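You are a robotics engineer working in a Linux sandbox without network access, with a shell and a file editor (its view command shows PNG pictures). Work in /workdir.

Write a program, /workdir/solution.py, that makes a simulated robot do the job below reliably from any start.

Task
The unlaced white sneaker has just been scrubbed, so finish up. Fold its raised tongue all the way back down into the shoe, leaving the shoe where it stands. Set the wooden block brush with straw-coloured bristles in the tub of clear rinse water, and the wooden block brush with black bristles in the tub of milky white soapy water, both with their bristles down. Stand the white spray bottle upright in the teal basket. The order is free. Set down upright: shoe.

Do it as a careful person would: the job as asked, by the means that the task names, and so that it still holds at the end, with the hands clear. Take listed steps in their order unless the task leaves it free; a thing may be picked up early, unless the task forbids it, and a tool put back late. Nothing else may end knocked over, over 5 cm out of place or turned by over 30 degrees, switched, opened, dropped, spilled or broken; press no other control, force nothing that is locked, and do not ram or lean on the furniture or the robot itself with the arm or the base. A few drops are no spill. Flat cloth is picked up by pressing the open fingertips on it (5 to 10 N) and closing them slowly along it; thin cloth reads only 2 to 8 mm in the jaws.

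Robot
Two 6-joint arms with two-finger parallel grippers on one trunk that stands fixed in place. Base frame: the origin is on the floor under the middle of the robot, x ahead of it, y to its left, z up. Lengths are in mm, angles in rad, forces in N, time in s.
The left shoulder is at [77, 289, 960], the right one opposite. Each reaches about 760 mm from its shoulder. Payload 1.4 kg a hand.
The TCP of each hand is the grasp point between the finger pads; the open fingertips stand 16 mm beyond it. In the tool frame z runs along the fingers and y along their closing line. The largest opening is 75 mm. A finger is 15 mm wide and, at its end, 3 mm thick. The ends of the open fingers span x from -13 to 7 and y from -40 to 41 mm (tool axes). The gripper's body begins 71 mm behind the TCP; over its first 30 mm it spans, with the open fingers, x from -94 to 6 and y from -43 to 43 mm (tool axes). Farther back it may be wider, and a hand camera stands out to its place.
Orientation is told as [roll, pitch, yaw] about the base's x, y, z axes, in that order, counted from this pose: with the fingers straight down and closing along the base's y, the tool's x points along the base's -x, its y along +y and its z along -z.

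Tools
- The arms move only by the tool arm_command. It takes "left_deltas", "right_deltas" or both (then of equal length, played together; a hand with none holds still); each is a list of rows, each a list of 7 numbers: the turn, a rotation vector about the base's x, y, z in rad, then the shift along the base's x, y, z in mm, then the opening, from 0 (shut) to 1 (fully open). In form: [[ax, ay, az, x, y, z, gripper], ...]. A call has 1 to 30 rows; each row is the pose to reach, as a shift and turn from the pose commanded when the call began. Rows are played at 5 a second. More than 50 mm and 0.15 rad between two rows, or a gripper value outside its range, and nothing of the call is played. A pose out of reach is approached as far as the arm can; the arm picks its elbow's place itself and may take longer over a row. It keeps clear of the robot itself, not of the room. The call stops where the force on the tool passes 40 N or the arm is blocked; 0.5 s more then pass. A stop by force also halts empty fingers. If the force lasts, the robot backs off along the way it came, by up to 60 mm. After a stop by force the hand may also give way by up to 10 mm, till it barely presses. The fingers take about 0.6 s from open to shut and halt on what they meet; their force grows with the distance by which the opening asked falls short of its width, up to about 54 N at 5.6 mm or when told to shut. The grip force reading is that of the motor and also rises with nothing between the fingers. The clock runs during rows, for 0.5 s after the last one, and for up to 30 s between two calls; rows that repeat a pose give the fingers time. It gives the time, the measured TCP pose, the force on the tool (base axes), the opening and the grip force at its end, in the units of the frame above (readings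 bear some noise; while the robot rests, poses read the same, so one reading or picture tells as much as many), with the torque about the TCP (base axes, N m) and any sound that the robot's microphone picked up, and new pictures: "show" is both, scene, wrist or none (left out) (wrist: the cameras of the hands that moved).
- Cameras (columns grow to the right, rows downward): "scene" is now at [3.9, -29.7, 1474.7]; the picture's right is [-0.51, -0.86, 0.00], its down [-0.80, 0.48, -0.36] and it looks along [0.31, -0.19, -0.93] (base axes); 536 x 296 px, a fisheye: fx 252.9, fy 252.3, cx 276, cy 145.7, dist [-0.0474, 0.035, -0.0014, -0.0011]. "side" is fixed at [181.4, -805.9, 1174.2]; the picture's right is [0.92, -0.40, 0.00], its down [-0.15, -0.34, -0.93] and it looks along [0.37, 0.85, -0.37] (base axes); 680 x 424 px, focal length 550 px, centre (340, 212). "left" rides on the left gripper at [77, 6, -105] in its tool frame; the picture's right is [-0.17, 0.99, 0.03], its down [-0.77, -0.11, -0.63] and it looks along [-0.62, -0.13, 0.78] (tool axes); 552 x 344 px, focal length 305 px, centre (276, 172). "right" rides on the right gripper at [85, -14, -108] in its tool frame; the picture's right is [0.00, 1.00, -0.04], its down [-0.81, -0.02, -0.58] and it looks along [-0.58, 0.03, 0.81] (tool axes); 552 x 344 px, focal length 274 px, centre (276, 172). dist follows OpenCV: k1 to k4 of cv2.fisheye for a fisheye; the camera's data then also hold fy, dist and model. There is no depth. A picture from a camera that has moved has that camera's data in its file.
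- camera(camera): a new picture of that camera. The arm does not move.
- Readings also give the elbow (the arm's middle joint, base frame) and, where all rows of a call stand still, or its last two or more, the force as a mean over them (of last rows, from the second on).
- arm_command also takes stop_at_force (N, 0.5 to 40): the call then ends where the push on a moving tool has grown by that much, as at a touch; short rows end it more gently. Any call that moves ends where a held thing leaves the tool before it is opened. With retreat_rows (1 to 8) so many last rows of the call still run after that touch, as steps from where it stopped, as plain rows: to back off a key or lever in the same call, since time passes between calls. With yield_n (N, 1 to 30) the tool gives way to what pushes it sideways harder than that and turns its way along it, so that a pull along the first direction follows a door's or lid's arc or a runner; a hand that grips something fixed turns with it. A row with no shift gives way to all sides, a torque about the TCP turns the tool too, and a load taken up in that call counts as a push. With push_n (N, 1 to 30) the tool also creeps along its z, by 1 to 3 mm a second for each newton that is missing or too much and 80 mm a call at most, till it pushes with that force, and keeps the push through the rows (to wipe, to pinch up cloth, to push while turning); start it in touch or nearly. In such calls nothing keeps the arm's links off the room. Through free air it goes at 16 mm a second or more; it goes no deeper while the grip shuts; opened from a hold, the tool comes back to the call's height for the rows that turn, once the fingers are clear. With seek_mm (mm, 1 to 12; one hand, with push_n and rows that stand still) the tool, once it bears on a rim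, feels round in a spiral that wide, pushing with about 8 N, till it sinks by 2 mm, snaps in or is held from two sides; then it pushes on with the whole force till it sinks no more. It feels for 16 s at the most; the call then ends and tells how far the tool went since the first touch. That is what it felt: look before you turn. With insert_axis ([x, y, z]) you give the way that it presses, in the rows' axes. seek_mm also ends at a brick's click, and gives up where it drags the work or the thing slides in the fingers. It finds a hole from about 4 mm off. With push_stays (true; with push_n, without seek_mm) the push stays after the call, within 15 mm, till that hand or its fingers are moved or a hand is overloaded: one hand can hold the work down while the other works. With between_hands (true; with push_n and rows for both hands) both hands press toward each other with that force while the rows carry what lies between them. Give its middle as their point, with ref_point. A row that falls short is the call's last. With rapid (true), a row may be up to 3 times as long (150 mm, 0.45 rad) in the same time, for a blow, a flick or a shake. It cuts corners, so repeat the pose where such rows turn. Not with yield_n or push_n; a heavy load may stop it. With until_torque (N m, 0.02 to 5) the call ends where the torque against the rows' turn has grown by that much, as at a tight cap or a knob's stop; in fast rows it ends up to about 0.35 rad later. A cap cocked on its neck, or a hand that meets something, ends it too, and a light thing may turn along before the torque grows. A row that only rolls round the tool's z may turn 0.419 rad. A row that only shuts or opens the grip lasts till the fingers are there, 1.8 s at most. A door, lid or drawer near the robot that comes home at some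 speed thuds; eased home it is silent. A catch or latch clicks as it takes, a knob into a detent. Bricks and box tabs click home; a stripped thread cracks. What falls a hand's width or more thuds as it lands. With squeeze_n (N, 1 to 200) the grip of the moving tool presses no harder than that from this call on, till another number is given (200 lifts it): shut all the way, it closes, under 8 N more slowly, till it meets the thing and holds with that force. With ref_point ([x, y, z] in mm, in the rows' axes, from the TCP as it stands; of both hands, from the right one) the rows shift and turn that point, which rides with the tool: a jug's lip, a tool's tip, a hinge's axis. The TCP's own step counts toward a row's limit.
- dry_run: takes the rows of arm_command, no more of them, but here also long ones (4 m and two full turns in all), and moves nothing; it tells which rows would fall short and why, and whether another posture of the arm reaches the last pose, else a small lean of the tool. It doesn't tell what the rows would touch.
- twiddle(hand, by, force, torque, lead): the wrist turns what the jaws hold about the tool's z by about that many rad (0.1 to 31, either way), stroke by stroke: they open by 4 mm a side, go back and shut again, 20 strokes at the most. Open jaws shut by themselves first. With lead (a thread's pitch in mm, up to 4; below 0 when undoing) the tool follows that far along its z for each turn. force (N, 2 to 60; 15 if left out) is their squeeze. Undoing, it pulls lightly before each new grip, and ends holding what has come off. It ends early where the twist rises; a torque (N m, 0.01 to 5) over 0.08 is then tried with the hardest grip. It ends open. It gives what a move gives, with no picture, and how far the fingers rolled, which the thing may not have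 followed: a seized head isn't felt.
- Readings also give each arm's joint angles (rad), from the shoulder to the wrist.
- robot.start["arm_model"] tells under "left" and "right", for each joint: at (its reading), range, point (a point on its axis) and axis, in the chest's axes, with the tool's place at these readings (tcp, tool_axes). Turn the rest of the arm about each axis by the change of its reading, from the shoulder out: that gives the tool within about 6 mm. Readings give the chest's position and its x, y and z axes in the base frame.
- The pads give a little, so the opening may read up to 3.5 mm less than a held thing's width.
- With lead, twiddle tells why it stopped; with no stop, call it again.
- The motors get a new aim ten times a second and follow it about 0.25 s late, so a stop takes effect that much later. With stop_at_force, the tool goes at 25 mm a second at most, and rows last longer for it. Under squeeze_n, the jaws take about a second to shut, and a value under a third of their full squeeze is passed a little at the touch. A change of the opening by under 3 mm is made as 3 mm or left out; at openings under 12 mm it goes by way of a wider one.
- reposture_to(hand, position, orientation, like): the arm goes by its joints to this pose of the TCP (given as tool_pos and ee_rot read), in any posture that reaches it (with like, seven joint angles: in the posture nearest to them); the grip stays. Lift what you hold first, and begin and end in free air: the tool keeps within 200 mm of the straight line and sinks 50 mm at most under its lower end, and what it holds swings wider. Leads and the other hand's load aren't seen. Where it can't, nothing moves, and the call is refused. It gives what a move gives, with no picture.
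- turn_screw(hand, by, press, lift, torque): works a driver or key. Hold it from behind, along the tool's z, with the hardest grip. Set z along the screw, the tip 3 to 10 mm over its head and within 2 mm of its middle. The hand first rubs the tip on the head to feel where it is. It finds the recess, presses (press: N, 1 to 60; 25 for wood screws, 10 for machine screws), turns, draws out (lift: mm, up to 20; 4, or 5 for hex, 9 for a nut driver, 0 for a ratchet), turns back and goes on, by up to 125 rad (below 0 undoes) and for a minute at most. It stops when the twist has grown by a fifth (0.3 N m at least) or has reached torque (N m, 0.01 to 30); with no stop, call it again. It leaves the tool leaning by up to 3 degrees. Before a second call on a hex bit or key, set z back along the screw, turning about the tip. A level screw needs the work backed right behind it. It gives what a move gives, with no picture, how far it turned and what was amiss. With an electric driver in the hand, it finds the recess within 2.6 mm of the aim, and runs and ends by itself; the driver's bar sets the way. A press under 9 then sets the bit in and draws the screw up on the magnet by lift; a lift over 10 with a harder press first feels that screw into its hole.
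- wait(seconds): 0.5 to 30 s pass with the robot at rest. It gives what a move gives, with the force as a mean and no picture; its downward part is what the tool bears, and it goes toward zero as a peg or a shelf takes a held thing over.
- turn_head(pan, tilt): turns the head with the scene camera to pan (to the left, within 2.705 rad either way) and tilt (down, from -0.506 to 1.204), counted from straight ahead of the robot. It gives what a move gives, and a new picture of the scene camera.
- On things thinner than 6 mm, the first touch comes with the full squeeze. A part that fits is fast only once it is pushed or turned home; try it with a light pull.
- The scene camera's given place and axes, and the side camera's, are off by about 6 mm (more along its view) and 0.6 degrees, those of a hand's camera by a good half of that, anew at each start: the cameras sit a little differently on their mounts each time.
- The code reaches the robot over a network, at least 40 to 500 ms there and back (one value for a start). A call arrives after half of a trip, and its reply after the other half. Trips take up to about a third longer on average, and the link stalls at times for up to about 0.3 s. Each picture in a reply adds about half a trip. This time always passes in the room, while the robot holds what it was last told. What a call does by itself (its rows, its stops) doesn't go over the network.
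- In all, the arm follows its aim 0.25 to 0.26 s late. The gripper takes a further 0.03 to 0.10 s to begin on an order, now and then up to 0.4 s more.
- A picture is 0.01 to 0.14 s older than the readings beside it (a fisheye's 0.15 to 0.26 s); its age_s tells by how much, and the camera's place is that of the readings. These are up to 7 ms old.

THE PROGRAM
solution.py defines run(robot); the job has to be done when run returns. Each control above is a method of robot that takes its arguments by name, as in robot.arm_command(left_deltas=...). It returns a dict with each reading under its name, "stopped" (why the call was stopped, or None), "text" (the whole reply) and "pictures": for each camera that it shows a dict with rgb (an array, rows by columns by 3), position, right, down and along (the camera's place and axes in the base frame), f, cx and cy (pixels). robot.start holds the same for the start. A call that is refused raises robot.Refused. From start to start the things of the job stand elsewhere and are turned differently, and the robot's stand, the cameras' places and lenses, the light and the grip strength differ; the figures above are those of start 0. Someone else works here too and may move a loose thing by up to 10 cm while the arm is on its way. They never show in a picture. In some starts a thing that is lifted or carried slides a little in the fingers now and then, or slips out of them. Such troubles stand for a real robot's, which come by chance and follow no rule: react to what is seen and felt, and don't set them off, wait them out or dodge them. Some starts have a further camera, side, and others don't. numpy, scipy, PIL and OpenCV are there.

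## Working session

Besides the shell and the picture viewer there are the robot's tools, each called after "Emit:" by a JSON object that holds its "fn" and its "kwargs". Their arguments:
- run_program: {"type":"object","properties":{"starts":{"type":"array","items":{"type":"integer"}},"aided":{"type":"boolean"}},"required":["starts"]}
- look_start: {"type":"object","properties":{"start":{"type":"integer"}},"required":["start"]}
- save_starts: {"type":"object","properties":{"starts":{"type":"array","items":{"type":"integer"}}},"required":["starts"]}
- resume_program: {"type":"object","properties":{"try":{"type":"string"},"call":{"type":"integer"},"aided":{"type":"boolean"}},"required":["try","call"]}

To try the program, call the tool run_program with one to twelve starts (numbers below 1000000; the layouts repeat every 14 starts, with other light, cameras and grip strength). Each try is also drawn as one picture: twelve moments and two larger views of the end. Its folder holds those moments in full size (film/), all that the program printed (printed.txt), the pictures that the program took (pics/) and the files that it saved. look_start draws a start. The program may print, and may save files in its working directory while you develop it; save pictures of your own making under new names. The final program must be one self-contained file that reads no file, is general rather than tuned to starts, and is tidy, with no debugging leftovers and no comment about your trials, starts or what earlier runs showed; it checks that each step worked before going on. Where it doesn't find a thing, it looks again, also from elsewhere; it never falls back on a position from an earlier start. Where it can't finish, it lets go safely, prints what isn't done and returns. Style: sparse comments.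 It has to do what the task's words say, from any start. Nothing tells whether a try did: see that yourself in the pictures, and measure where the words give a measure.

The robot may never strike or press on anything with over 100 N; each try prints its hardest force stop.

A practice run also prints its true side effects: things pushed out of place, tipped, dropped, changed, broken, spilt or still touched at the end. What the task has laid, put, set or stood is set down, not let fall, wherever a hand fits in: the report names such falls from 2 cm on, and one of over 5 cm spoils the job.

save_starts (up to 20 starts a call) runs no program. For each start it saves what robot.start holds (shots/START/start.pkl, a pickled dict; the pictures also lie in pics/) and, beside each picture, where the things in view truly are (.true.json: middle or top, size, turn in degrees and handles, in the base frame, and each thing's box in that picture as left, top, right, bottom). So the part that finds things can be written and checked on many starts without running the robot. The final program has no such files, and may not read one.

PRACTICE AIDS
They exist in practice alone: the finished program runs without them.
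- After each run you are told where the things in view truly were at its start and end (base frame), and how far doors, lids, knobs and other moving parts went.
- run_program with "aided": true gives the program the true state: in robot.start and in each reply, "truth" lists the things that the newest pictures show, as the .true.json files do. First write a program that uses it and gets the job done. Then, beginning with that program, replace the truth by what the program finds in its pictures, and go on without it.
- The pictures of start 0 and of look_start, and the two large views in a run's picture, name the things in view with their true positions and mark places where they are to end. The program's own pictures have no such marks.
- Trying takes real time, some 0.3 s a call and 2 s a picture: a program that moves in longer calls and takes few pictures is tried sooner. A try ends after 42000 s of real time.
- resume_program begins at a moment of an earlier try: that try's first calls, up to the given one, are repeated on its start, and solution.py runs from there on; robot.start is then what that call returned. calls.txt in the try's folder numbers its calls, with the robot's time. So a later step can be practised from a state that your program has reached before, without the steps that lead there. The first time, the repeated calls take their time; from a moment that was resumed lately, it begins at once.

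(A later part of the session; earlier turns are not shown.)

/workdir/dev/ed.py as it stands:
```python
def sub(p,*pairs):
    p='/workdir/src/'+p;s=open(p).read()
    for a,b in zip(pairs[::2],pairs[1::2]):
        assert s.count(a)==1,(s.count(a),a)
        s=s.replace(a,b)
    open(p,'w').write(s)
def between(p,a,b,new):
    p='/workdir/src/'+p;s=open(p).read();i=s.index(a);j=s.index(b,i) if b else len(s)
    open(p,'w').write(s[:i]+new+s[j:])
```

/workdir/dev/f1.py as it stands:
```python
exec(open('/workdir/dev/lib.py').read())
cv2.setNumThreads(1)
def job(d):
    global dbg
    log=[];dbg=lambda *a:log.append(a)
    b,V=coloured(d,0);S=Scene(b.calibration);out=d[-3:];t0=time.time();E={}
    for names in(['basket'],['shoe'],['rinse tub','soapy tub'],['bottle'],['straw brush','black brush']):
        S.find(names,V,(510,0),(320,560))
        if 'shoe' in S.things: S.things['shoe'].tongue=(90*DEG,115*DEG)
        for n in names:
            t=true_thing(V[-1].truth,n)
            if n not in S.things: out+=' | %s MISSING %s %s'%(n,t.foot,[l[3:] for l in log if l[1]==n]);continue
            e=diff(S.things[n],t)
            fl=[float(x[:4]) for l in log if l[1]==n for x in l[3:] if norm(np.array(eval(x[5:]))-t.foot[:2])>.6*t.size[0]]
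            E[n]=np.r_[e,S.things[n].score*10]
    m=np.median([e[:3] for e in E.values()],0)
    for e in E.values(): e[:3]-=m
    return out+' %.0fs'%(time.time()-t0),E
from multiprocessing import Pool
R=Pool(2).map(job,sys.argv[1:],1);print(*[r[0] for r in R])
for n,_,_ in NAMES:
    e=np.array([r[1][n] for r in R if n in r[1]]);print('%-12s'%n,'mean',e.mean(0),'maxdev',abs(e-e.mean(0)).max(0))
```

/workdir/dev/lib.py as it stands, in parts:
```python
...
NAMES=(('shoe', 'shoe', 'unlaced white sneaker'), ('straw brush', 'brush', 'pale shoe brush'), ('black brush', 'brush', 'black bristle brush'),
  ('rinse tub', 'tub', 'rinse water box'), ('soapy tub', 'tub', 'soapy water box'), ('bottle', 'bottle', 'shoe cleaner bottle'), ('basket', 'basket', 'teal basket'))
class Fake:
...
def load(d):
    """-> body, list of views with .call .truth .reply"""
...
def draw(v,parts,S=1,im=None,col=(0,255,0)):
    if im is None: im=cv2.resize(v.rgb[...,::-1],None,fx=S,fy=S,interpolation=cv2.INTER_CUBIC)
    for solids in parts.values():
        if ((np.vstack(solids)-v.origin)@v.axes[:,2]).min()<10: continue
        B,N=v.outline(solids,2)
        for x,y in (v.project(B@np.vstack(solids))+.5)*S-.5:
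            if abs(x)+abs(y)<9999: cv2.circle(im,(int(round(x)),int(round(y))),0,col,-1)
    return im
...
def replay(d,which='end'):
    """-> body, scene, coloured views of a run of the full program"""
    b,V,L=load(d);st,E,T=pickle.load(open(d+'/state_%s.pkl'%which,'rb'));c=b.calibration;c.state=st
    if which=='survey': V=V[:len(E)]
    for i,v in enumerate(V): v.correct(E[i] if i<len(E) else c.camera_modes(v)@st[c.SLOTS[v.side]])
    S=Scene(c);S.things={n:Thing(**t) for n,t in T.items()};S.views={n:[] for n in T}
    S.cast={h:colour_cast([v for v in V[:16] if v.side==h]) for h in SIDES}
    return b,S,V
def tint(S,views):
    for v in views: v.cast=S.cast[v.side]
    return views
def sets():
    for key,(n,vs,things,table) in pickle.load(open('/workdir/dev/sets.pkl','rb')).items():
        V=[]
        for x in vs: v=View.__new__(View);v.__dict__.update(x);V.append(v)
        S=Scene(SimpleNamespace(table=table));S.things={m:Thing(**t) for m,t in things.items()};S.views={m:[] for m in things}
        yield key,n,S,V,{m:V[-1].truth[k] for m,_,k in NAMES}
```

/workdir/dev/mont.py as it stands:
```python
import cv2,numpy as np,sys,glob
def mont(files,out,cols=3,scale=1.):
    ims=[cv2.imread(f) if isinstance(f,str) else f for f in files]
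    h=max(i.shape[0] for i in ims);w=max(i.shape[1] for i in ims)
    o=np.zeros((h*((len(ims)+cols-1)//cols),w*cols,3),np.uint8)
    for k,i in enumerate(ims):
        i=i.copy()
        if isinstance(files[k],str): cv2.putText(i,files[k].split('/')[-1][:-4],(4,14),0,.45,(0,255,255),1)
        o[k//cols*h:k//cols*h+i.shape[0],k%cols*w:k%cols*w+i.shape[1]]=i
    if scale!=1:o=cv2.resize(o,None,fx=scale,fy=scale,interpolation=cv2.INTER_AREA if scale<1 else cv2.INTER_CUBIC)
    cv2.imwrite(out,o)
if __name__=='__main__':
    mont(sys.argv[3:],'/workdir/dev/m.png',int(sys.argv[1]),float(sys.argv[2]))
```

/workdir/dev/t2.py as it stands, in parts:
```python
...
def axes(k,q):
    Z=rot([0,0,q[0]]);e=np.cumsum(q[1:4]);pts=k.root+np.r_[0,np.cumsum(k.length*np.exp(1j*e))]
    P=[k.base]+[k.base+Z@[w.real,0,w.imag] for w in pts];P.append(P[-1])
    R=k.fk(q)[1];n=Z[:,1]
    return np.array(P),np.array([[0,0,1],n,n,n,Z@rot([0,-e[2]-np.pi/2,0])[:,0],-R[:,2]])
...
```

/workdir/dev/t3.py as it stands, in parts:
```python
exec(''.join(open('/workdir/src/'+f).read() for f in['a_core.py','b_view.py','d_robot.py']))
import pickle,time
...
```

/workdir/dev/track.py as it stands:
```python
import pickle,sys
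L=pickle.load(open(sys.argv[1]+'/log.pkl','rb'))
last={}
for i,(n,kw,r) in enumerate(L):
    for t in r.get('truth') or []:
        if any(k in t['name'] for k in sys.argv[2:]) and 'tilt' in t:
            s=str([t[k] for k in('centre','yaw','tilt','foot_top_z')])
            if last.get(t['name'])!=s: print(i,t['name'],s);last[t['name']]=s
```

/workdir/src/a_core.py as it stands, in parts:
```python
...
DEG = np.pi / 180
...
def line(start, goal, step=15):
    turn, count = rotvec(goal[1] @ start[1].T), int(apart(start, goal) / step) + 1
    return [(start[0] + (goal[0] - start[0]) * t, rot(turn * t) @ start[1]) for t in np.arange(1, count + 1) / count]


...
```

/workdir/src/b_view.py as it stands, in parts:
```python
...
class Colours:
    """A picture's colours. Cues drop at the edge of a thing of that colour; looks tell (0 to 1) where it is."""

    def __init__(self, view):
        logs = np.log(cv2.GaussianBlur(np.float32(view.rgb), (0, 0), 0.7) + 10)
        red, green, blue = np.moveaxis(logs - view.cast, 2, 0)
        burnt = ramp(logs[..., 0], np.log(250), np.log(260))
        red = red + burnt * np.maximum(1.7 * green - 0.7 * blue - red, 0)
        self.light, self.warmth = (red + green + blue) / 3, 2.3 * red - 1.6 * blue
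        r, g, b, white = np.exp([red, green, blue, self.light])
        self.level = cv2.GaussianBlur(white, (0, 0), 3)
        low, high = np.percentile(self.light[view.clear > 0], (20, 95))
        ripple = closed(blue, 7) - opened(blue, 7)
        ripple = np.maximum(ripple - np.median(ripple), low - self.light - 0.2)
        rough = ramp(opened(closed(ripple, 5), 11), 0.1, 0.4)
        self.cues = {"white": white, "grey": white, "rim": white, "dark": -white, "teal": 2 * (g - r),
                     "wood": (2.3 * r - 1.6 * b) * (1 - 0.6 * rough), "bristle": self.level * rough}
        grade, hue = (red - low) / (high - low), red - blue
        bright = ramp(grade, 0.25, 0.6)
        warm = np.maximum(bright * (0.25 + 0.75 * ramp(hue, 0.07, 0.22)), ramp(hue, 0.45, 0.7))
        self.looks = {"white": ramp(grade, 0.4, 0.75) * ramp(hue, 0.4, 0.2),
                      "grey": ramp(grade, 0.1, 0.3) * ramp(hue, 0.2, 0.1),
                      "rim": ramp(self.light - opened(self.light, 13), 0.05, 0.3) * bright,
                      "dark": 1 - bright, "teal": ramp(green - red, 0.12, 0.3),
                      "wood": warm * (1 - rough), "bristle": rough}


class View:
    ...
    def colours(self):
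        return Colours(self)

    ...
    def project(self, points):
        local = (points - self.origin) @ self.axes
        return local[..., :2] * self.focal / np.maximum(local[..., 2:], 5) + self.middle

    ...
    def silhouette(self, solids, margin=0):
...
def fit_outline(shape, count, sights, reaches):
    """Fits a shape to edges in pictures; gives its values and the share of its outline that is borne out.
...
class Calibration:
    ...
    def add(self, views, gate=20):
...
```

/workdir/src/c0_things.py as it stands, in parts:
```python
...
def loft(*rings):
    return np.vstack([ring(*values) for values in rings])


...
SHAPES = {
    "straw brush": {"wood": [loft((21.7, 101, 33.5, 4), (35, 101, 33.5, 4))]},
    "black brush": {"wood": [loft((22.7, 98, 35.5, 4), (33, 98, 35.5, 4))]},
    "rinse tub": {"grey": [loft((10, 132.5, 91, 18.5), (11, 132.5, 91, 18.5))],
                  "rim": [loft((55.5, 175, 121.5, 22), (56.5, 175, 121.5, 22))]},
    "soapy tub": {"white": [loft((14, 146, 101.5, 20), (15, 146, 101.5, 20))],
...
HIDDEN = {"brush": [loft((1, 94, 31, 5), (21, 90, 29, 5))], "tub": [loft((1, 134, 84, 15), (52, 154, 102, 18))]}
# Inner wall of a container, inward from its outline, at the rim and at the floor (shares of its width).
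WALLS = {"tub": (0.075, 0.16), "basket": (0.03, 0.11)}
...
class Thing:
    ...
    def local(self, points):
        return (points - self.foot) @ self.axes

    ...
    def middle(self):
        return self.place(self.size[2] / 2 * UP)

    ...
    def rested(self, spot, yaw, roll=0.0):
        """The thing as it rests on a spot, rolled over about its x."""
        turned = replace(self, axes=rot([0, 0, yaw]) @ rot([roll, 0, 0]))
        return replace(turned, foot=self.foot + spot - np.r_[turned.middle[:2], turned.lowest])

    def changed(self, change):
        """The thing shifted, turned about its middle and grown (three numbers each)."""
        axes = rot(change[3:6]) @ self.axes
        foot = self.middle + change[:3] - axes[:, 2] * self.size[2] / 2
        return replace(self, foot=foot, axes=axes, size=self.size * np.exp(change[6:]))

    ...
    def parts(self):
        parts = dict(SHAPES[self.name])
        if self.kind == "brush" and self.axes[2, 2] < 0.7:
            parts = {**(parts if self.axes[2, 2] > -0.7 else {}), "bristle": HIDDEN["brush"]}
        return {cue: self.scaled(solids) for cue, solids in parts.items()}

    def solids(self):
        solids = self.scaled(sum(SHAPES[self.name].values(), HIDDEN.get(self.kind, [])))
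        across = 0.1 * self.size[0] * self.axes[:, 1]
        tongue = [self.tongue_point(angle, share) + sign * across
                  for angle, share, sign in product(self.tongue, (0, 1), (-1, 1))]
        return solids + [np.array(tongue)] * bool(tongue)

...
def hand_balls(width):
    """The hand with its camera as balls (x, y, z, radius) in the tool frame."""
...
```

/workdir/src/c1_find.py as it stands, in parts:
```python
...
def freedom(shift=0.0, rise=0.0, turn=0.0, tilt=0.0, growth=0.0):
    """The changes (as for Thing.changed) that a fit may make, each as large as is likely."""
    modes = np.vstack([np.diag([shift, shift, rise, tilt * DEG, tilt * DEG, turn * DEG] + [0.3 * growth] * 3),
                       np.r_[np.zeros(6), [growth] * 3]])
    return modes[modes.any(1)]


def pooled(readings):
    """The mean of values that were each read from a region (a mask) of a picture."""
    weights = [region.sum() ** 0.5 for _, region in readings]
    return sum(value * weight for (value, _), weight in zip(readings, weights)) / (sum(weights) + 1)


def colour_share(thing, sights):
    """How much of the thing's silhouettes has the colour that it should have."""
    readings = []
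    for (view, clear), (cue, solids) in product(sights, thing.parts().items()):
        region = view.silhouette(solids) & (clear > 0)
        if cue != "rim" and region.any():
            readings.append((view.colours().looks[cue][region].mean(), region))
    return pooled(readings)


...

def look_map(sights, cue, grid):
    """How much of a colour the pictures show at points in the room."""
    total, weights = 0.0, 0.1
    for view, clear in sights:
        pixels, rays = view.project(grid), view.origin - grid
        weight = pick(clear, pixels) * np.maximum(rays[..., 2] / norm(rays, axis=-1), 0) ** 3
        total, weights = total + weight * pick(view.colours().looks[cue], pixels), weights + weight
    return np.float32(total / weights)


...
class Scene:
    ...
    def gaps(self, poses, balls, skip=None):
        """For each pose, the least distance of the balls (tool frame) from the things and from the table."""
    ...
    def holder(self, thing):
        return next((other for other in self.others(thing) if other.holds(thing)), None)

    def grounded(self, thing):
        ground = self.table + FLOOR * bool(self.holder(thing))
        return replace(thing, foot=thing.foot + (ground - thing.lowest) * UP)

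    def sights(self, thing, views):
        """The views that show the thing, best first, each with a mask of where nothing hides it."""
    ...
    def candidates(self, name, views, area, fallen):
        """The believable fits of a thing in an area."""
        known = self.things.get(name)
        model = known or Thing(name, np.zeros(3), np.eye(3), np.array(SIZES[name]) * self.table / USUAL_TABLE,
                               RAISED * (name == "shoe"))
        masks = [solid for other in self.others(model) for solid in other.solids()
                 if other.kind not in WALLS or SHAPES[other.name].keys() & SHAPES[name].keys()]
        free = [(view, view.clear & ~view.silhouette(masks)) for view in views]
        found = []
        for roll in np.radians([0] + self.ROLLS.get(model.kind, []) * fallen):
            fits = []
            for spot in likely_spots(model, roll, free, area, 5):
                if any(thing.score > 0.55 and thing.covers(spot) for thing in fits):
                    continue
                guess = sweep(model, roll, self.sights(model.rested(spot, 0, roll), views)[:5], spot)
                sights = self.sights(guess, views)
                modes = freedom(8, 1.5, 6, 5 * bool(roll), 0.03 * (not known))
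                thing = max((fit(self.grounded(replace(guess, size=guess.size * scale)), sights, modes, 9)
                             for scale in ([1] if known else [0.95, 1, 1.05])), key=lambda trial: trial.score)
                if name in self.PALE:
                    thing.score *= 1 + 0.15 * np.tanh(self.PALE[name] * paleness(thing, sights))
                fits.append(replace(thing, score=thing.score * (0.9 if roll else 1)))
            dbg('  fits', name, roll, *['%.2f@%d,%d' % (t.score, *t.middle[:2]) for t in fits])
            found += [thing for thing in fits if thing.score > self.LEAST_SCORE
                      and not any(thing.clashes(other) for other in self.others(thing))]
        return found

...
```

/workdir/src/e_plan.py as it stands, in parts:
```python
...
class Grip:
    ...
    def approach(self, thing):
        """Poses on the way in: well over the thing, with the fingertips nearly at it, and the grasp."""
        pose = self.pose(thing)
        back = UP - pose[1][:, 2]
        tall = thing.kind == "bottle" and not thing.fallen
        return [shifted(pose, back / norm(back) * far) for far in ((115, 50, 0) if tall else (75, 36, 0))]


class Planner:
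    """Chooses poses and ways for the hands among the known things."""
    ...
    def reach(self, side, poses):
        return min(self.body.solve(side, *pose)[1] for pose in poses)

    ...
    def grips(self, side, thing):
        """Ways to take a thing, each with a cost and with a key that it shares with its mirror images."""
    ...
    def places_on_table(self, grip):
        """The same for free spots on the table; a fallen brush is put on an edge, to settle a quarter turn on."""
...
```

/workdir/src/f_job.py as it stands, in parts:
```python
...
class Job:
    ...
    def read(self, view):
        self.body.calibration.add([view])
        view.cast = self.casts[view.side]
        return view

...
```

View /workdir/dev/m.png

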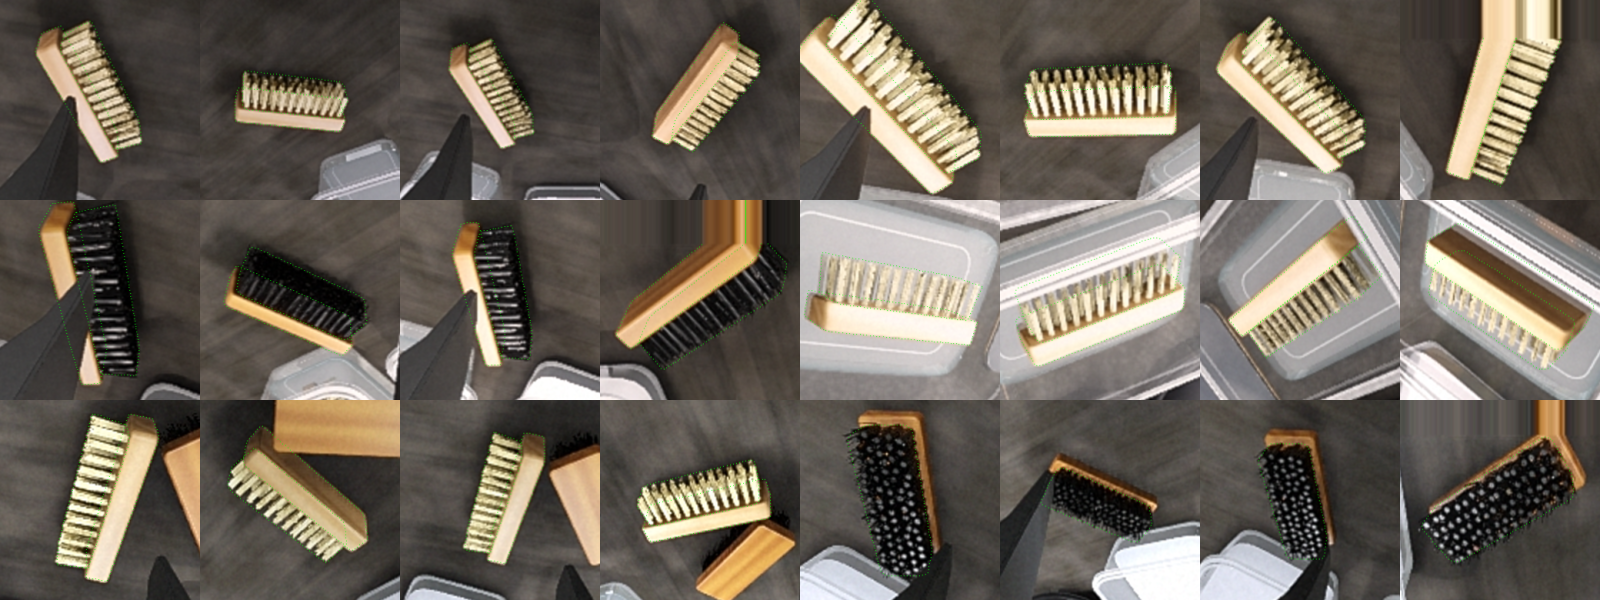

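```bash
cd /workdir && export OMP_NUM_THREADS=1 OPENBLAS_NUM_THREADS=1 && python3 - <<'E'
exec(open('/workdir/dev/ed.py').read())
sub('b_view.py','"wood": warm * (1 - rough), ','"wood": warm * (1 - rough) - rough, ','looks tell (0 to 1) where it is','looks (up to 1) tell where it is')
between('c1_find.py','def colour_share(','def look_map(','''def regions(thing, view):
    """Masks of where the thing's colours should show in a view."""
    if thing.kind != "brush":
        return {cue: view.silhouette(solids) for cue, solids in thing.parts().items()}
    bristle, wood = (view.silhouette([solid]) for solid in thing.solids())
    if thing.local(view.origin)[2] > 0.62 * thing.size[2]:
        return {"wood": wood, "bristle": bristle & ~view.silhouette(thing.solids()[1:], 2)}
    return {"wood": wood & ~view.silhouette(thing.solids()[:1], 2), "bristle": bristle}


def colour_share(thing, sights):
    """How much of the thing has the colour that it should have."""
    readings = []
    for view, clear in sights:
        for cue, region in regions(thing, view).items():
            region = region & (clear > 0)
            if region.any() and (thing.fallen or cue not in ("rim", "bristle")):
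                readings.append((view.colours().looks[cue][region].mean(), region))
    return pooled(readings)


def paleness(thing, sights):
    """About 1 for straw-coloured bristles and for water as white as its tub, -1 for black and for clear."""
    readings = []
    for view, clear in sights:
        first, second = (region & (clear > 0) for region in regions(thing, view).values())
        around = view.silhouette(thing.solids(), 24) & ~view.silhouette(thing.solids(), 6) & (clear > 0)
        if thing.kind == "brush" and min(second.sum(), around.sum()) > 25:
            warmth = view.colours().warmth[second].mean() - np.median(view.colours().warmth[around])
            readings.append(((warmth + 0.48 * (not thing.fallen)) / 0.4, second))
        water, walls = first & second, view.silhouette(thing.solids()) & (clear > 0) & ~first
        if thing.kind == "tub" and min(water.sum(), walls.sum(), around.sum()) > 100:
            light = view.colours().light
            table, rim = np.percentile(light[around], 30), np.percentile(light[walls], 93)
            readings.append(((np.median(light[water]) - rim + 0.02) / (0.12 * max(rim - table, 0.3)), water))
    return pooled(readings)


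def fit(thing, sights, modes, reach):
    """The thing fitted to the pictures, from up to reach (mm) away."""
    values, support = fit_outline(lambda v: thing.changed(v @ modes).parts(), len(modes), sights,
                                  np.geomspace(reach, LAST, 6))
    thing = thing.changed(values @ modes)
    visible = 0.75 if thing.parts().keys() == {"wood", "bristle"} else 1
    return replace(thing, score=support / visible * (0.4 + 0.6 * colour_share(thing, sights)))


''')
sub('c1_find.py','fits.append(replace(thing, score=thing.score * (0.9 if roll else 1)))','fits.append(thing)','if name in self.PALE:','if name in self.PALE and not self.holder(thing):')
E
sed -i 's/LAST/4/' src/c1_find.py
python3 dev/h3.py "True"
sed -i 's/(510,0),(320,560))/(510,0),(320,560),False)/; s/E\[n\]=np.r_\[e,S.things\[n\].score\*10\]/E[n]=np.r_[e,S.things[n].score*10,10*max(fl,default=0)\/S.things[n].score,paleness(S.things[n],S.sights(S.things[n],V)) if n in S.PALE else 0]/' dev/f1.py; python3 dev/f1.py runs/00[567]*
```

```text
('009_start1', 133) straw brush tilt 0: 0.69 0.22 0.00 far 0.19 | [-0.7  4.  -4.2] roll 0 yaw 0 pale 1.3
('009_start1', 150) black brush tilt 0: 0.91 0.22 0.09 far 0.21 | [-1.5  2.1 -1.5] roll 0 yaw 0 pale -1.0
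('009_start1', 183) black brush tilt 6: 0.61 0.20 0.00 far 0.00 | [-1.8  4.2 -4.5] roll 0 yaw 1 pale 0.8
('010_start9', 102) straw brush tilt 0: 1.01 0.29 0.00 far 0.36 | [ 0.3 -0.4  0.6] roll 0 yaw 0 pale 0.6
('011_start0', 69) bottle tilt 90: 0.00 0.00 0.47 0.65 far 0.24 | [-13.5 -11.6   2. ] roll 88 yaw 179 pale 0.0
('011_start0', 115) straw brush tilt 0: 0.90 0.35 0.17 far 0.16 | [-4.7 -3.8  1.4] roll 0 yaw 0 pale 0.3
('011_start0', 140) straw brush tilt 85: 0.27 0.97 0.40 far 0.21 | [-6.4 -4.   2. ] roll 87 yaw 179 pale 2.2
('011_start0', 150) black brush tilt 0: 0.86 0.25 0.00 far 0.14 | [-4.  -4.1  2.3] roll 0 yaw 0 pale 0.3
('011_start0', 214) bottle tilt 0: 0.48 0.22 0.18 0.16 far 0.18 | [-1.1 -6.7 11.3] roll 0 yaw -76 pale 0.0
('011_start2', 66) bottle tilt 0: 0.70 0.23 0.15 0.00 far 0.20 | [ 1.   1.2 15.7] roll 0 yaw -11 pale 0.0
('011_start2', 185) straw brush tilt 85: 0.37 0.90 0.40 far 0.21 | [-1.1  0.   0.9] roll 90 yaw 179 pale 1.8
('011_start2', 240) black brush tilt 85: 0.11 0.85 0.43 far 0.13 | [-1.1 -2.   0.8] roll 84 yaw 0 pale -1.7
('011_start2', 270) bottle tilt 0: 0.48 0.16 0.14 0.00 far 0.15 | [ 1.2 -0.2 13.7] roll 0 yaw -17 pale 0.0
('011_start2', 288) straw brush tilt 85: 0.27 0.46 0.12 far 0.23 | [ 0.1 -1.1 -2.1] roll 87 yaw -179 pale 1.0
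('011_start3', 66) bottle tilt 90: 0.00 0.00 0.39 0.68 far 0.28 | [-32.1  13.2   0.6] roll 89 yaw 179 pale 0.0
('011_start3', 130) bottle tilt 90: 0.00 0.00 0.00 0.67 far 0.46 | [ -9.3 -11.    1.5] roll 89 yaw 179 pale 0.0
('011_start3', 221) straw brush tilt 85: 0.25 1.04 0.38 far 0.15 | [-1.8 -0.3  2.1] roll 88 yaw 179 pale 2.2
('011_start3', 368) black brush tilt 180: 0.16 0.32 0.45 far 0.23 | [ 0.  -1.2  0.1] roll 175 yaw 0 pale -1.2
rt1 12s rt0 12s rt2 13s rt3 15s rt4 11s rt5 12s rt6 12s t10 12s t11 13s t12 13s t13 13s rt7 14s rt8 12s rt9 13s
shoe         mean [ 0.7 -0.3 -0.2 -0.3 -0.7 -0.4 -0.2  6.1  4.9  0. ] maxdev [1.1 0.9 1.  0.6 1.7 1.1 0.8 1.  2.  0. ]
straw brush  mean [-0.2  0.1 -0.1  0.1  0.1  0.6 -0.   9.6  7.5  0.9] maxdev [2.1 2.4 1.4 0.6 1.8 0.7 0.7 0.9 1.1 0.6]
black brush  mean [-0.1  0.3  0.1 -0.1 -0.4 -0.2  0.   9.1  7.9 -0.9] maxdev [0.5 1.5 0.7 0.7 1.7 1.1 1.  0.9 1.5 0.6]
rinse tub    mean [-0.9 -0.1  0.2 -0.  -0.9 -0.4 -0.2  7.5  5.6 -1.5] maxdev [4.  1.5 1.2 1.4 7.  2.1 1.3 1.5 1.8 0.9]
soapy tub    mean [-1.5 -0.5  0.4  0.2  0.3  0.2  0.1  7.9  4.9  0.8] maxdev [5.7 2.3 0.9 1.2 7.4 2.5 1.9 1.6 1.7 0.7]
bottle       mean [ 0.8  0.2 -0.9  0.  -0.5 -0.5 -1.1  6.1  3.9  0. ] maxdev [3.  1.8 1.5 0.  1.  1.1 2.1 0.7 1.5 0. ]
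basket       mean [ 0.4 -0.4 -0.3 -0.3 -0.9 -0.7 -0.5  6.9  0.1  0. ] maxdev [ 5.   2.2  1.6  1.  10.6  3.8  3.7  1.   0.9  0. ]
```

```bash
cd /workdir && export OMP_NUM_THREADS=1 OPENBLAS_NUM_THREADS=1 && python3 - <<'E'
import pickle
p='dev/sets.pkl';D=pickle.load(open(p,'rb'));k=('011_start0',174);D[k]=('straw brush',)+D[k][1:];pickle.dump(D,open(p,'wb'))
E
cat > dev/h4.py <<'E'
exec(open('/workdir/dev/lib.py').read())
A=[];seen=set()
for key,n,S,V,T in sets():
    t=T[n];k=(key[0],n,round(t['tilt']/30))
    if 'brush' in n and t['tilt']>50 and k not in seen:
        seen.add(k);S.lost|={'straw brush','black brush'}
        G=[S.grounded(S.things[n].rested(np.array(t['centre']),t['yaw']*DEG+a,t['tilt']*DEG)) for a in(0,np.pi)]
        A.append(max([(fit(g,S.sights(g,V),freedom(8,1.5,6,5),9),S.sights(g,V)) for g in G],key=lambda f:f[0].score))
np.set_printoptions(precision=2)
for r in (((1,94,31,5),(21,90,29,5)),((0,98,35,5),(21,90,29,5)),((0,102,38,8),(21,90,29,5)),((-2,100,36,8),(18,94,33,5)),((0,98,35,5),(12,94,31,5))):
    HIDDEN['brush']=[loft(*r)];print(r,np.array([fit(g,s,freedom(8,1.5,6,5),9).score for g,s in A]))
print([round(g.axes[2,2]) for g,s in A],np.array([colour_share(g,s) for g,s in A]))
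ims=[]
for g,s in A:
    if g.axes[2,2]<-.7 or g.middle[0]>650:
        for v,_ in s:
            L=v.colours().looks;im=cv2.resize(np.uint8(np.dstack([L['bristle'],L['bristle']*0,L['wood'].clip(0)])*255),None,fx=2,fy=2)
            x,y=v.project(g.middle);ims.append(cv2.getRectSubPix(draw(v,g.parts(),2,im),(250,250),(2*x,2*y)))
mont(ims,'dev/m.png',6)
E
python3 dev/h4.py
```

```text
((1, 94, 31, 5), (21, 90, 29, 5)) [0.84 0.57 0.78 0.75 0.88 0.41]
((0, 98, 35, 5), (21, 90, 29, 5)) [0.82 0.47 0.74 0.7  0.85 0.37]
((0, 102, 38, 8), (21, 90, 29, 5)) [0.8  0.39 0.7  0.69 0.83 0.35]
((-2, 100, 36, 8), (18, 94, 33, 5)) [0.73 0.4  0.67 0.64 0.77 0.33]
((0, 98, 35, 5), (12, 94, 31, 5)) [0.66 0.46 0.52 0.55 0.65 0.34]
[0, -1, 0, 0, 0, -1] [0.69 0.59 0.6  0.71 0.73 0.44]
```

View /workdir/dev/m.png

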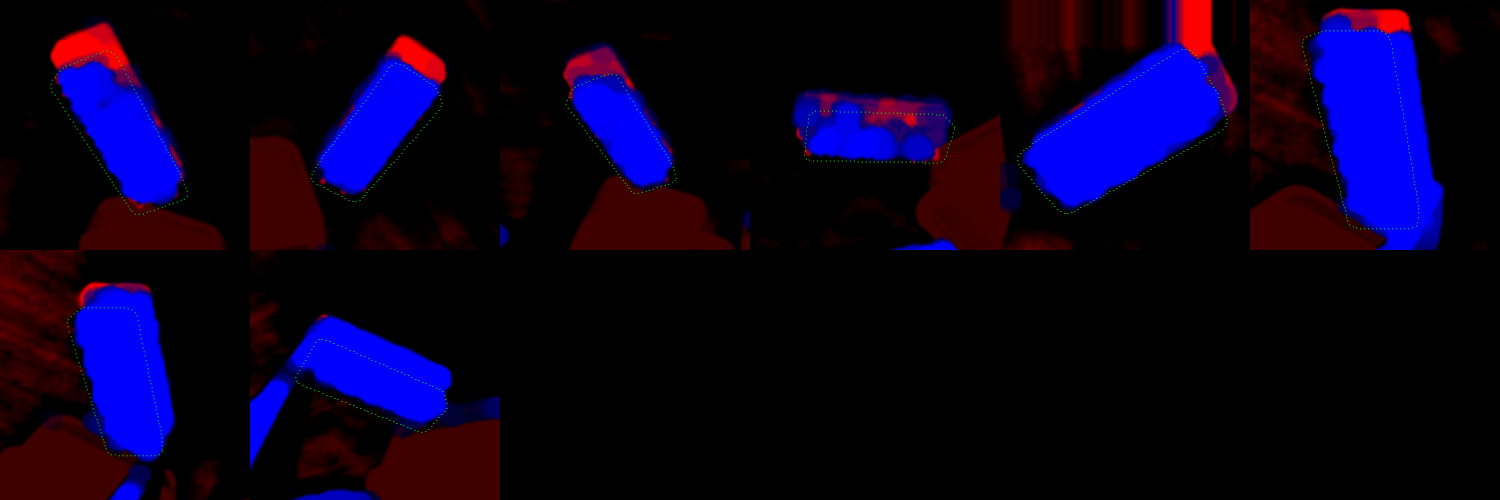

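```bash
cd /workdir && export OMP_NUM_THREADS=1 OPENBLAS_NUM_THREADS=1 && python3 - <<'E'
exec(open('/workdir/dev/ed.py').read())
sub('c1_find.py','''    readings = []
    for view, clear in sights:
        for cue, region in regions(thing, view).items():
            region = region & (clear > 0)
            if region.any() and (thing.fallen or cue not in ("rim", "bristle")):
''','''    readings, cues = [], thing.parts().keys() - {"rim"}
    for view, clear in sights:
        for cue, region in regions(thing, view).items():
            region = region & (clear > 0)
            if cue in cues and region.any():
''')
sub('c0_things.py','''        parts = dict(SHAPES[self.name])
''','''        parts = SHAPES[self.name]
''','''            parts = {**(parts if self.axes[2, 2] > -0.7 else {}), "bristle": HIDDEN["brush"]}
''','''            parts = {**parts, "bristle": HIDDEN["brush"]} if self.axes[2, 2] > -0.7 else BRUSH_ON_BACK
''','# Inner wall of','''BRUSH_ON_BACK = {"bristle": [loft((2, 90, 28, 6), (31, 90, 32, 6))]}
# Inner wall of''')
s=open('dev/h4.py').read()
a=s.index('for r in (((');b=s.index('print([round')
open('dev/h4.py','w').write(s[:a]+'''for r in (((2,90,28,6),(31,90,32,6)),((2,93,30,6),(31,90,32,6)),((2,90,28,6),(33,94,34,6)),((2,92,28,8),(28,90,34,6)),((2,88,26,6),(33,86,34,6))):
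    BRUSH_ON_BACK['bristle']=[loft(*r)];print(r,np.array([fit(g,s,freedom(8,1.5,6,5),9).score for g,s in A]))
''')
E
python3 dev/h4.py; python3 dev/h3.py "a[4][a[1]]['tilt']>50 and 'brush' in a[1]"
cat > dev/h5.py <<'E'
exec(open('/workdir/dev/lib.py').read())
for d,n in(('runs/011_start0','black brush'),('runs/011_start2','black brush'),('runs/011_start2','straw brush')):
    b,S,V=replay(d);P=Planner(b,S);t=S.things[n];print(d,n,t.middle,t.yaw/DEG,t.axes[2])
    for side in ['right']:
        for g,c,k in P.grips(side,t):
            way=g.approach(t);print(' ',np.array(k)/DEG,'reach %.0f'%P.reach(side,way[::2]),np.min(S.gaps(line(*way[::2]),hand_balls(g.opening),n),1),len(P.places_on_table(g)))
E
python3 dev/h5.py
```

```text
((2, 90, 28, 6), (31, 90, 32, 6)) [0.84 0.54 0.78 0.75 0.88 0.59]
((2, 93, 30, 6), (31, 90, 32, 6)) [0.84 0.53 0.78 0.75 0.88 0.66]
((2, 90, 28, 6), (33, 94, 34, 6)) [0.84 0.57 0.78 0.75 0.88 0.67]
((2, 92, 28, 8), (28, 90, 34, 6)) [0.84 0.55 0.78 0.75 0.88 0.59]
((2, 88, 26, 6), (33, 86, 34, 6)) [0.84 0.6  0.78 0.75 0.88 0.59]
('011_start0', 140) straw brush tilt 85: 0.27 0.97 0.45 far 0.21 | [-6.4 -4.   2. ] roll 87 yaw 179 pale 2.2
('011_start0', 174) straw brush tilt 180: 0.06 0.33 0.63 far 0.21 | [-6.8 -5.   0.8] roll 178 yaw -2 pale 2.2
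('011_start2', 185) straw brush tilt 85: 0.37 0.90 0.36 far 0.23 | [-1.1  0.   0.9] roll 90 yaw 179 pale 1.8
('011_start2', 240) black brush tilt 85: 0.11 0.85 0.56 far 0.13 | [-1.1 -2.   0.8] roll 84 yaw 0 pale -1.7
('011_start2', 288) straw brush tilt 85: 0.27 0.46 0.15 far 0.21 | [ 0.1 -1.1 -2.1] roll 87 yaw -179 pale 1.0
('011_start3', 221) straw brush tilt 85: 0.25 1.04 0.41 far 0.18 | [-1.8 -0.3  2.1] roll 88 yaw 179 pale 2.2
('011_start3', 368) black brush tilt 180: 0.16 0.32 0.62 far 0.22 | [-1.7  0.7  0.8] roll 178 yaw 0 pale -1.1
runs/011_start0 black brush [ 499.  -316.3  722.1] -153.48952745049735 [-0.   1.   0.1]
  [-153.5    5. ] reach -80 [30.5 18. ] 0
  [-153.5   15. ] reach -88 [25.5 17.6] 0
  [-153.5   30. ] reach -101 [16.9 17.8] 0
  [26.5  5. ] reach 54 [-1.2 18. ] 0
  [26.5 15. ] reach 95 [ 5.1 17.6] 0
  [26.5 30. ] reach 151 [15.8 17.8] 0
runs/011_start2 black brush [ 563.  -256.3  801.6] -144.87403810087747 [ 0.   1.  -0.1]
  [-144.9    5. ] reach -77 [16.8 29.1] 0
  [-144.9   15. ] reach -85 [11.9 28.8] 0
  [-144.9   30. ] reach -98 [ 4.3 29. ] 0
  [35.1  5. ] reach -13 [-8.5 29.1] 0
  [35.1 15. ] reach 26 [-2.7 28.8] 0
  [35.1 30. ] reach 88 [ 6.7 29. ] 0
runs/011_start2 straw brush [ 715.2 -319.9  801.5] -174.9896673127607 [ 0.   1.  -0.1]
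  [-175.    5.] reach -142 [-3.1 27.3] 0
  [-175.   15.] reach -167 [-3.1 26.9] 0
  [-175.   30.] reach -233 [-3.1 27.2] 0
  [5. 5.] reach -158 [-3.2 27.3] 0
  [ 5. 15.] reach -111 [-3.2 26.9] 0
  [ 5. 30.] reach -40 [-3.2 27.2] 0
```

```bash
cd /workdir && awk '/grip bottle None 67/,/grip bottle basket 56/' runs/011_start3/dbg.txt | grep -v "camera\|fits" | cut -c1-150 | sed -n '1,4p;9,60p'; python3 dev/track.py runs/011_start3 "cleaner bottle" | sed -n '5,40p' | cut -c1-90 | sed 's/shoe cleaner bottle//'; grep -B4 -A1 "grip black brush soapy tub -inf" runs/011_start3/dbg.txt | cut -c1-150
```

```text
grip bottle None 67.35 left -0.79 23.07 16.19 83.95 48.83
   #67 l 17 d [  94.4   19.5 -202.7] at [374.6 149.8 876. ] F [1.1 0.2 1.4] w 74.80 0.00
  shows bottle 0.53 [-4.5  2.  -0.8] -0.13
   #69 l 7 d [ 10.7  -4.7 -38.2] at [384.  144.9 836.8] F [-0.8  0.2  1.4] w 74.80 0.00
AT bottle 0.55 [408.  139.3 802.5] -111.28 roll 88 table 775.5 [  48.3  -17.8 -138.1   -0.    -0.1   -0.    -1.4]
   #74 l 3 d [0. 0. 0.] at [395.5 141.1 800.1] F [-1.1 -0.2  1.8] w 52.00 25.70
   #75 l 30 d [ -8.2  18.4 109.5] at [404.1 147.7 922.4] F [0.  2.7 1.6] w 52.00 25.90
   #76 l 6 d [  2.3 -11.5  16.1] at [399.5 140.  932.4] F [-0.4  2.   0.9] w 52.00 25.60
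  load 0.32 [2.3 1.4 1.2] -0.20
   #78 l 5 d [  0.3   0.5 -23.4] at [404.4 142.8 928.9] F [ 0.9 -0.8  6.6] w 52.00 25.80 heard: click
   #79 l 2 d [-9.2  4.   0. ] at [399.9 144.7 927.6] F [ 2.7 -3.3  6.7] w 52.00 25.40
   #80 l 2 d [-5.7  2.4  0. ] at [396.  145.6 928.2] F [ 2.8 -2.3  5.6] w 52.00 25.50
   #81 l 5 d [ 15.   -6.4 -10. ] at [405.9 145.4 925.5] F [-2.5  3.7  8. ] w 52.00 26.10
   #82 l 2 d [-10.5   1.9   0. ] at [401.1 145.6 926.4] F [ 3.3 -1.9  6.9] w 52.00 25.50
   #83 l 2 d [-6.7  1.7  0. ] at [394.5 144.7 926.5] F [ 4.3 -2.3  7. ] w 52.00 26.00
  rest 44.95
MISHAP the bottle did not come down as it should
   #84 l 30 d [-60.2  40.6  22.1] at [312.8 193.  911.8] F [-1.5  0.3 -2.3] w 52.00 25.80
   #85 l 30 d [ 38.9 -49.9   8.7] at [355.2 143.3 926.1] F [-0.1  0.1  2.3] w 52.00 25.70
   #86 l 1 d [0. 0. 0.] at [355.2 143.2 926.1] F [-0.1 -0.2  2.5] w 52.00 25.30
  load 0.30 [-0.7 -4.3  1.2] -0.74
   #88 l 5 d [  0.1   0.2 -23.6] at [353.7 135.6 920.7] F [-1.8 -0.1  7.6] w 52.40 26.30
   #89 l 2 d [0.6 5.  0. ] at [353.4 137.5 920.2] F [-3.6 -2.8  4.6] w 52.40 26.10 heard: click
   #90 l 2 d [0.8 3.5 0. ] at [354.3 140.4 921. ] F [-3.8 -3.3  5.9] w 52.40 26.00
   #91 l 4 d [ -1.4  -8.5 -10. ] at [354.  133.5 917.7] F [-2.3 -1.4  8.5] w 52.40 25.50
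   #92 l 2 d [0.3 6.7 0. ] at [353.6 135.7 917.7] F [-3.2 -2.5  7.1] w 52.40 25.40
   #93 l 2 d [0.6 4.9 0. ] at [353.6 140.1 918.5] F [-3.9 -3.1  7.8] w 52.40 25.20
  rest 40.48
   #94 l 12 d [ 2.7 18.  36. ] at [362.5 169.2 930. ] F [ 2.5 -0.1  0.5] w 52.00 24.60
  load 0.31 [ 0.2 -2.2  3.1] 0.08
   #96 l 5 d [  0.2   0.2 -24.1] at [363.1 164.9 925.2] F [-0.8  0.   7.4] w 51.70 24.00 heard: click
   #97 l 2 d [-3.8  5.4  0. ] at [361.6 167.8 925.9] F [ 0.6 -1.5  5.6] w 51.70 24.10
   #98 l 2 d [-2.6  3.1  0. ] at [360.1 171.2 925.5] F [ 1.5 -1.3  6. ] w 51.70 23.20
   #99 l 5 d [  6.5  -8.4 -10.1] at [364.7 163.1 922.2] F [-2.1 -0.1 10.4] w 51.70 23.80
   #100 l 2 d [-5.1  6.8  0. ] at [362.1 166.  923. ] F [ 2.5 -0.8  7.3] w 51.70 23.70
   #101 l 2 d [-3.1  4.5  0. ] at [360.1 171.4 923.6] F [ 1.8 -2.   8. ] w 51.70 23.40
  rest 43.79
   #102 l 30 d [-36.9 -10.8 -10.2] at [307.7 173.7 879.1] F [-0.7  1.3 -0.9] w 51.70 23.80
   #103 l 30 d [ 75.4 -28.5  74.6] at [386.5 144.8 949.7] F [-2.2  5.7 -1.6] w 51.70 23.80
   #104 l 9 d [  4.3 -27.3 -28. ] at [391.9 115.6 929.2] F [-0.2  0.8  2.4] w 51.70 23.40
  load 0.32 [3.3 2.  0.4] -0.73
   #106 l 5 d [  0.   -0.4 -24. ] at [398.7 118.3 925. ] F [-1.3  0.4  6. ] w 51.70 23.60
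   #107 l 2 d [-4.5 -1.7  0. ] at [397.2 117.8 925.4] F [0.6 1.8 5.5] w 51.70 24.30
   #108 l 2 d [-3.3 -1.3  0. ] at [395.1 117.1 925.8] F [0.7 2.5 5.4] w 51.70 23.70
   #109 l 4 d [  7.9   2.9 -10. ] at [400.3 118.7 922.4] F [-0.6  1.5  7.7] w 52.00 24.60 heard: click
   #110 l 2 d [-5.8 -2.   0. ] at [398.6 118.9 922.8] F [1.5 1.7 7.2] w 52.00 24.40
   #111 l 2 d [-4.5 -2.1  0. ] at [395.8 117.5 923.3] F [2.5 1.2 6. ] w 52.00 24.50
  rest 40.75
   #112 l 3 d [0. 0. 0.] at [386.8 111.1 902.6] F [0.7 0.9 2.9] w 71.70 0.00 heard: thud
   #113 l 8 d [ 3.5 -0.3 68.3] at [385.6 113.1 957.1] F [ 2.1 -0.3 -3.5] w 71.70 0.10
   #114 l 16 d [98.5 82.4 73.4] at [ 483.6  193.9 1038. ] F [-3.   0.9 -0.4] w 71.70 0.00
   #115 l 3 d [0. 0. 0.] at [ 483.7  194.2 1038.2] F [-4.4  2.1 -3.6] w 74.80 0.00
  shows basket 0.06 [ 5.2 -0.8  0.1] -1.24
   #117 l 11 d [ 24.  122.5  11.9] at [ 510.3  315.4 1044. ] F [ 4.1 -0.3  1.9] w 74.80 0.10
   #119 l 11 d [ -34.9 -121.5    4.7] at [ 473.1  195.8 1053.8] F [-4.   4.2 -2.8] w 74.80 0.10
   #121 l 27 d [  5.1 -52.9  -6.7] at [ 480.2  141.7 1042.5] F [ 4.  -2.5  2.3] w 74.80 0.00
52  [[442.0, 125.0, 802.0], 69.0, 90, [765.0, 839.0]]
74  [[442.0, 125.0, 802.0], 69.0, 90, [764.0, 839.0]]
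75  [[412.0, 131.0, 874.0], 16.0, 156, [793.0, 954.0]]
76  [[399.0, 136.0, 879.0], 5.0, 172, [802.0, 957.0]]
78  [[402.0, 138.0, 877.0], 5.0, 171, [799.0, 954.0]]
79  [[400.0, 139.0, 876.0], 5.0, 170, [798.0, 953.0]]
80  [[398.0, 141.0, 877.0], 5.0, 169, [798.0, 955.0]]
81  [[403.0, 140.0, 875.0], 5.0, 170, [796.0, 953.0]]
82  [[401.0, 141.0, 875.0], 5.0, 169, [797.0, 953.0]]
83  [[397.0, 140.0, 875.0], 5.0, 169, [797.0, 954.0]]
84  [[351.0, 174.0, 882.0], 95.0, 128, [807.0, 957.0]]
85  [[363.0, 161.0, 878.0], -146.0, 166, [797.0, 959.0]]
88  [[362.0, 155.0, 874.0], -145.0, 162, [793.0, 956.0]]
89  [[362.0, 156.0, 874.0], -145.0, 162, [792.0, 956.0]]
90  [[362.0, 157.0, 875.0], -144.0, 163, [793.0, 956.0]]
91  [[362.0, 153.0, 872.0], -144.0, 160, [790.0, 954.0]]
92  [[362.0, 154.0, 872.0], -144.0, 161, [791.0, 954.0]]
93  [[362.0, 157.0, 873.0], -144.0, 163, [791.0, 954.0]]
94  [[363.0, 181.0, 880.0], -117.0, 175, [803.0, 956.0]]
96  [[364.0, 177.0, 877.0], -118.0, 173, [799.0, 954.0]]
97  [[363.0, 179.0, 877.0], -118.0, 174, [800.0, 954.0]]
98  [[362.0, 182.0, 877.0], -118.0, 175, [801.0, 953.0]]
99  [[365.0, 176.0, 875.0], -119.0, 172, [796.0, 953.0]]
100  [[364.0, 178.0, 875.0], -119.0, 173, [797.0, 953.0]]
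101  [[362.0, 182.0, 876.0], -119.0, 175, [799.0, 952.0]]
102  [[355.0, 169.0, 863.0], 116.0, 114, [800.0, 925.0]]
103  [[376.0, 128.0, 902.0], 0.0, 155, [821.0, 983.0]]
104  [[378.0, 113.0, 878.0], -13.0, 166, [797.0, 959.0]]
106  [[384.0, 116.0, 875.0], -14.0, 162, [793.0, 957.0]]
107  [[383.0, 116.0, 875.0], -14.0, 163, [794.0, 957.0]]
108  [[382.0, 115.0, 876.0], -13.0, 163, [794.0, 957.0]]
109  [[385.0, 116.0, 873.0], -14.0, 161, [791.0, 955.0]]
110  [[385.0, 117.0, 874.0], -14.0, 161, [792.0, 956.0]]
111  [[383.0, 116.0, 874.0], -13.0, 163, [792.0, 956.0]]
112  [[409.0, 246.0, 802.0], 142.0, 90, [774.0, 830.0]]
113  [[409.0, 247.0, 802.0], 142.0, 90, [774.0, 831.0]]
  fits black brush 0.00 0.09@202,271 0.60@247,570 0.19@380,-308 0.20@189,295 0.07@218,241
  fits black brush 1.57 0.41@267,565 0.05@244,289 0.11@514,459 0.27@382,-297 0.23@267,552
  fits black brush 3.14 0.21@193,298 0.45@251,570 0.37@391,-317 0.08@210,296 0.26@382,-321
AT black brush 0.60 [247.4 570.9 794.4] 85.94 roll 0 table 777.1 [-144.6  887.9    0.8   62.9   -0.4   -0.5   -0.2]
grip black brush soapy tub -inf
grip black brush None 62.65 left [0.4 0. ] 34.00 270.43 112.97 39.98
```

```bash
cd /workdir && export OMP_NUM_THREADS=1 OPENBLAS_NUM_THREADS=1 && sed -i 's/loft((2, 90, 28, 6), (31, 90, 32, 6))/loft((2, 90, 28, 6), (33, 93, 34, 6))/' src/c0_things.py; for d in runs/011*; do grep -B1 "shows \(basket\|bottle\) 0.[0-3]" $d/dbg.txt | grep -v "^--" | paste - - ; python3 dev/track.py $d "teal basket"; done
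cat > dev/h6.py <<'E'
exec(open('/workdir/dev/lib.py').read())
ims=[]
for key,n,S,V,T in sets():
    t=T[n];c=np.array(t['centre'])
    if n=='bottle' and t['tilt']>15:
        for v in V[:3]:
            x,y=v.project(c);ims.append(cv2.getRectSubPix(v.rgb[...,::-1].copy(),(260,260),(x,y)))
for d,call in eval(sys.argv[1]):
    b,S,V=replay(d);v=tint(S,[v for v in V if v.call==call])[0];t=S.things['basket'];x,y=v.project(t.middle)
    ims.append(cv2.getRectSubPix(draw(v,t.parts()),(260,260),(x,y)))
    ims.append(cv2.getRectSubPix(cv2.cvtColor(np.uint8(np.clip(128+128*v.colours().cues['teal']/v.colours().level,0,255)),8),(260,260),(x,y)))
mont(ims,'dev/m.png',6)
E
python3 dev/h6.py "[('runs/011_start3',116)]"
```

```text
   #51 camera left	  shows bottle 0.34 [-0.1  2.3 -3.4] -0.12
0 teal basket [[661.0, 161.0, 763.0], -78.0, 0, [705.0, 821.0]]
   #264 camera left	  shows bottle 0.36 [-1.3 -0.3  0. ] -0.27
0 teal basket [[661.0, 218.0, 846.0], 95.0, 0, [780.0, 911.0]]
   #73 camera left	  shows bottle 0.26 [-4.5  0.  -1.1] -9.14
   #116 camera left	  shows basket 0.06 [ 5.2 -0.8  0.1] -1.24
0 teal basket [[597.0, 217.0, 841.0], -10.0, 0, [776.0, 906.0]]
112 teal basket [[617.0, 236.0, 841.0], -12.0, 0, [776.0, 906.0]]
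```

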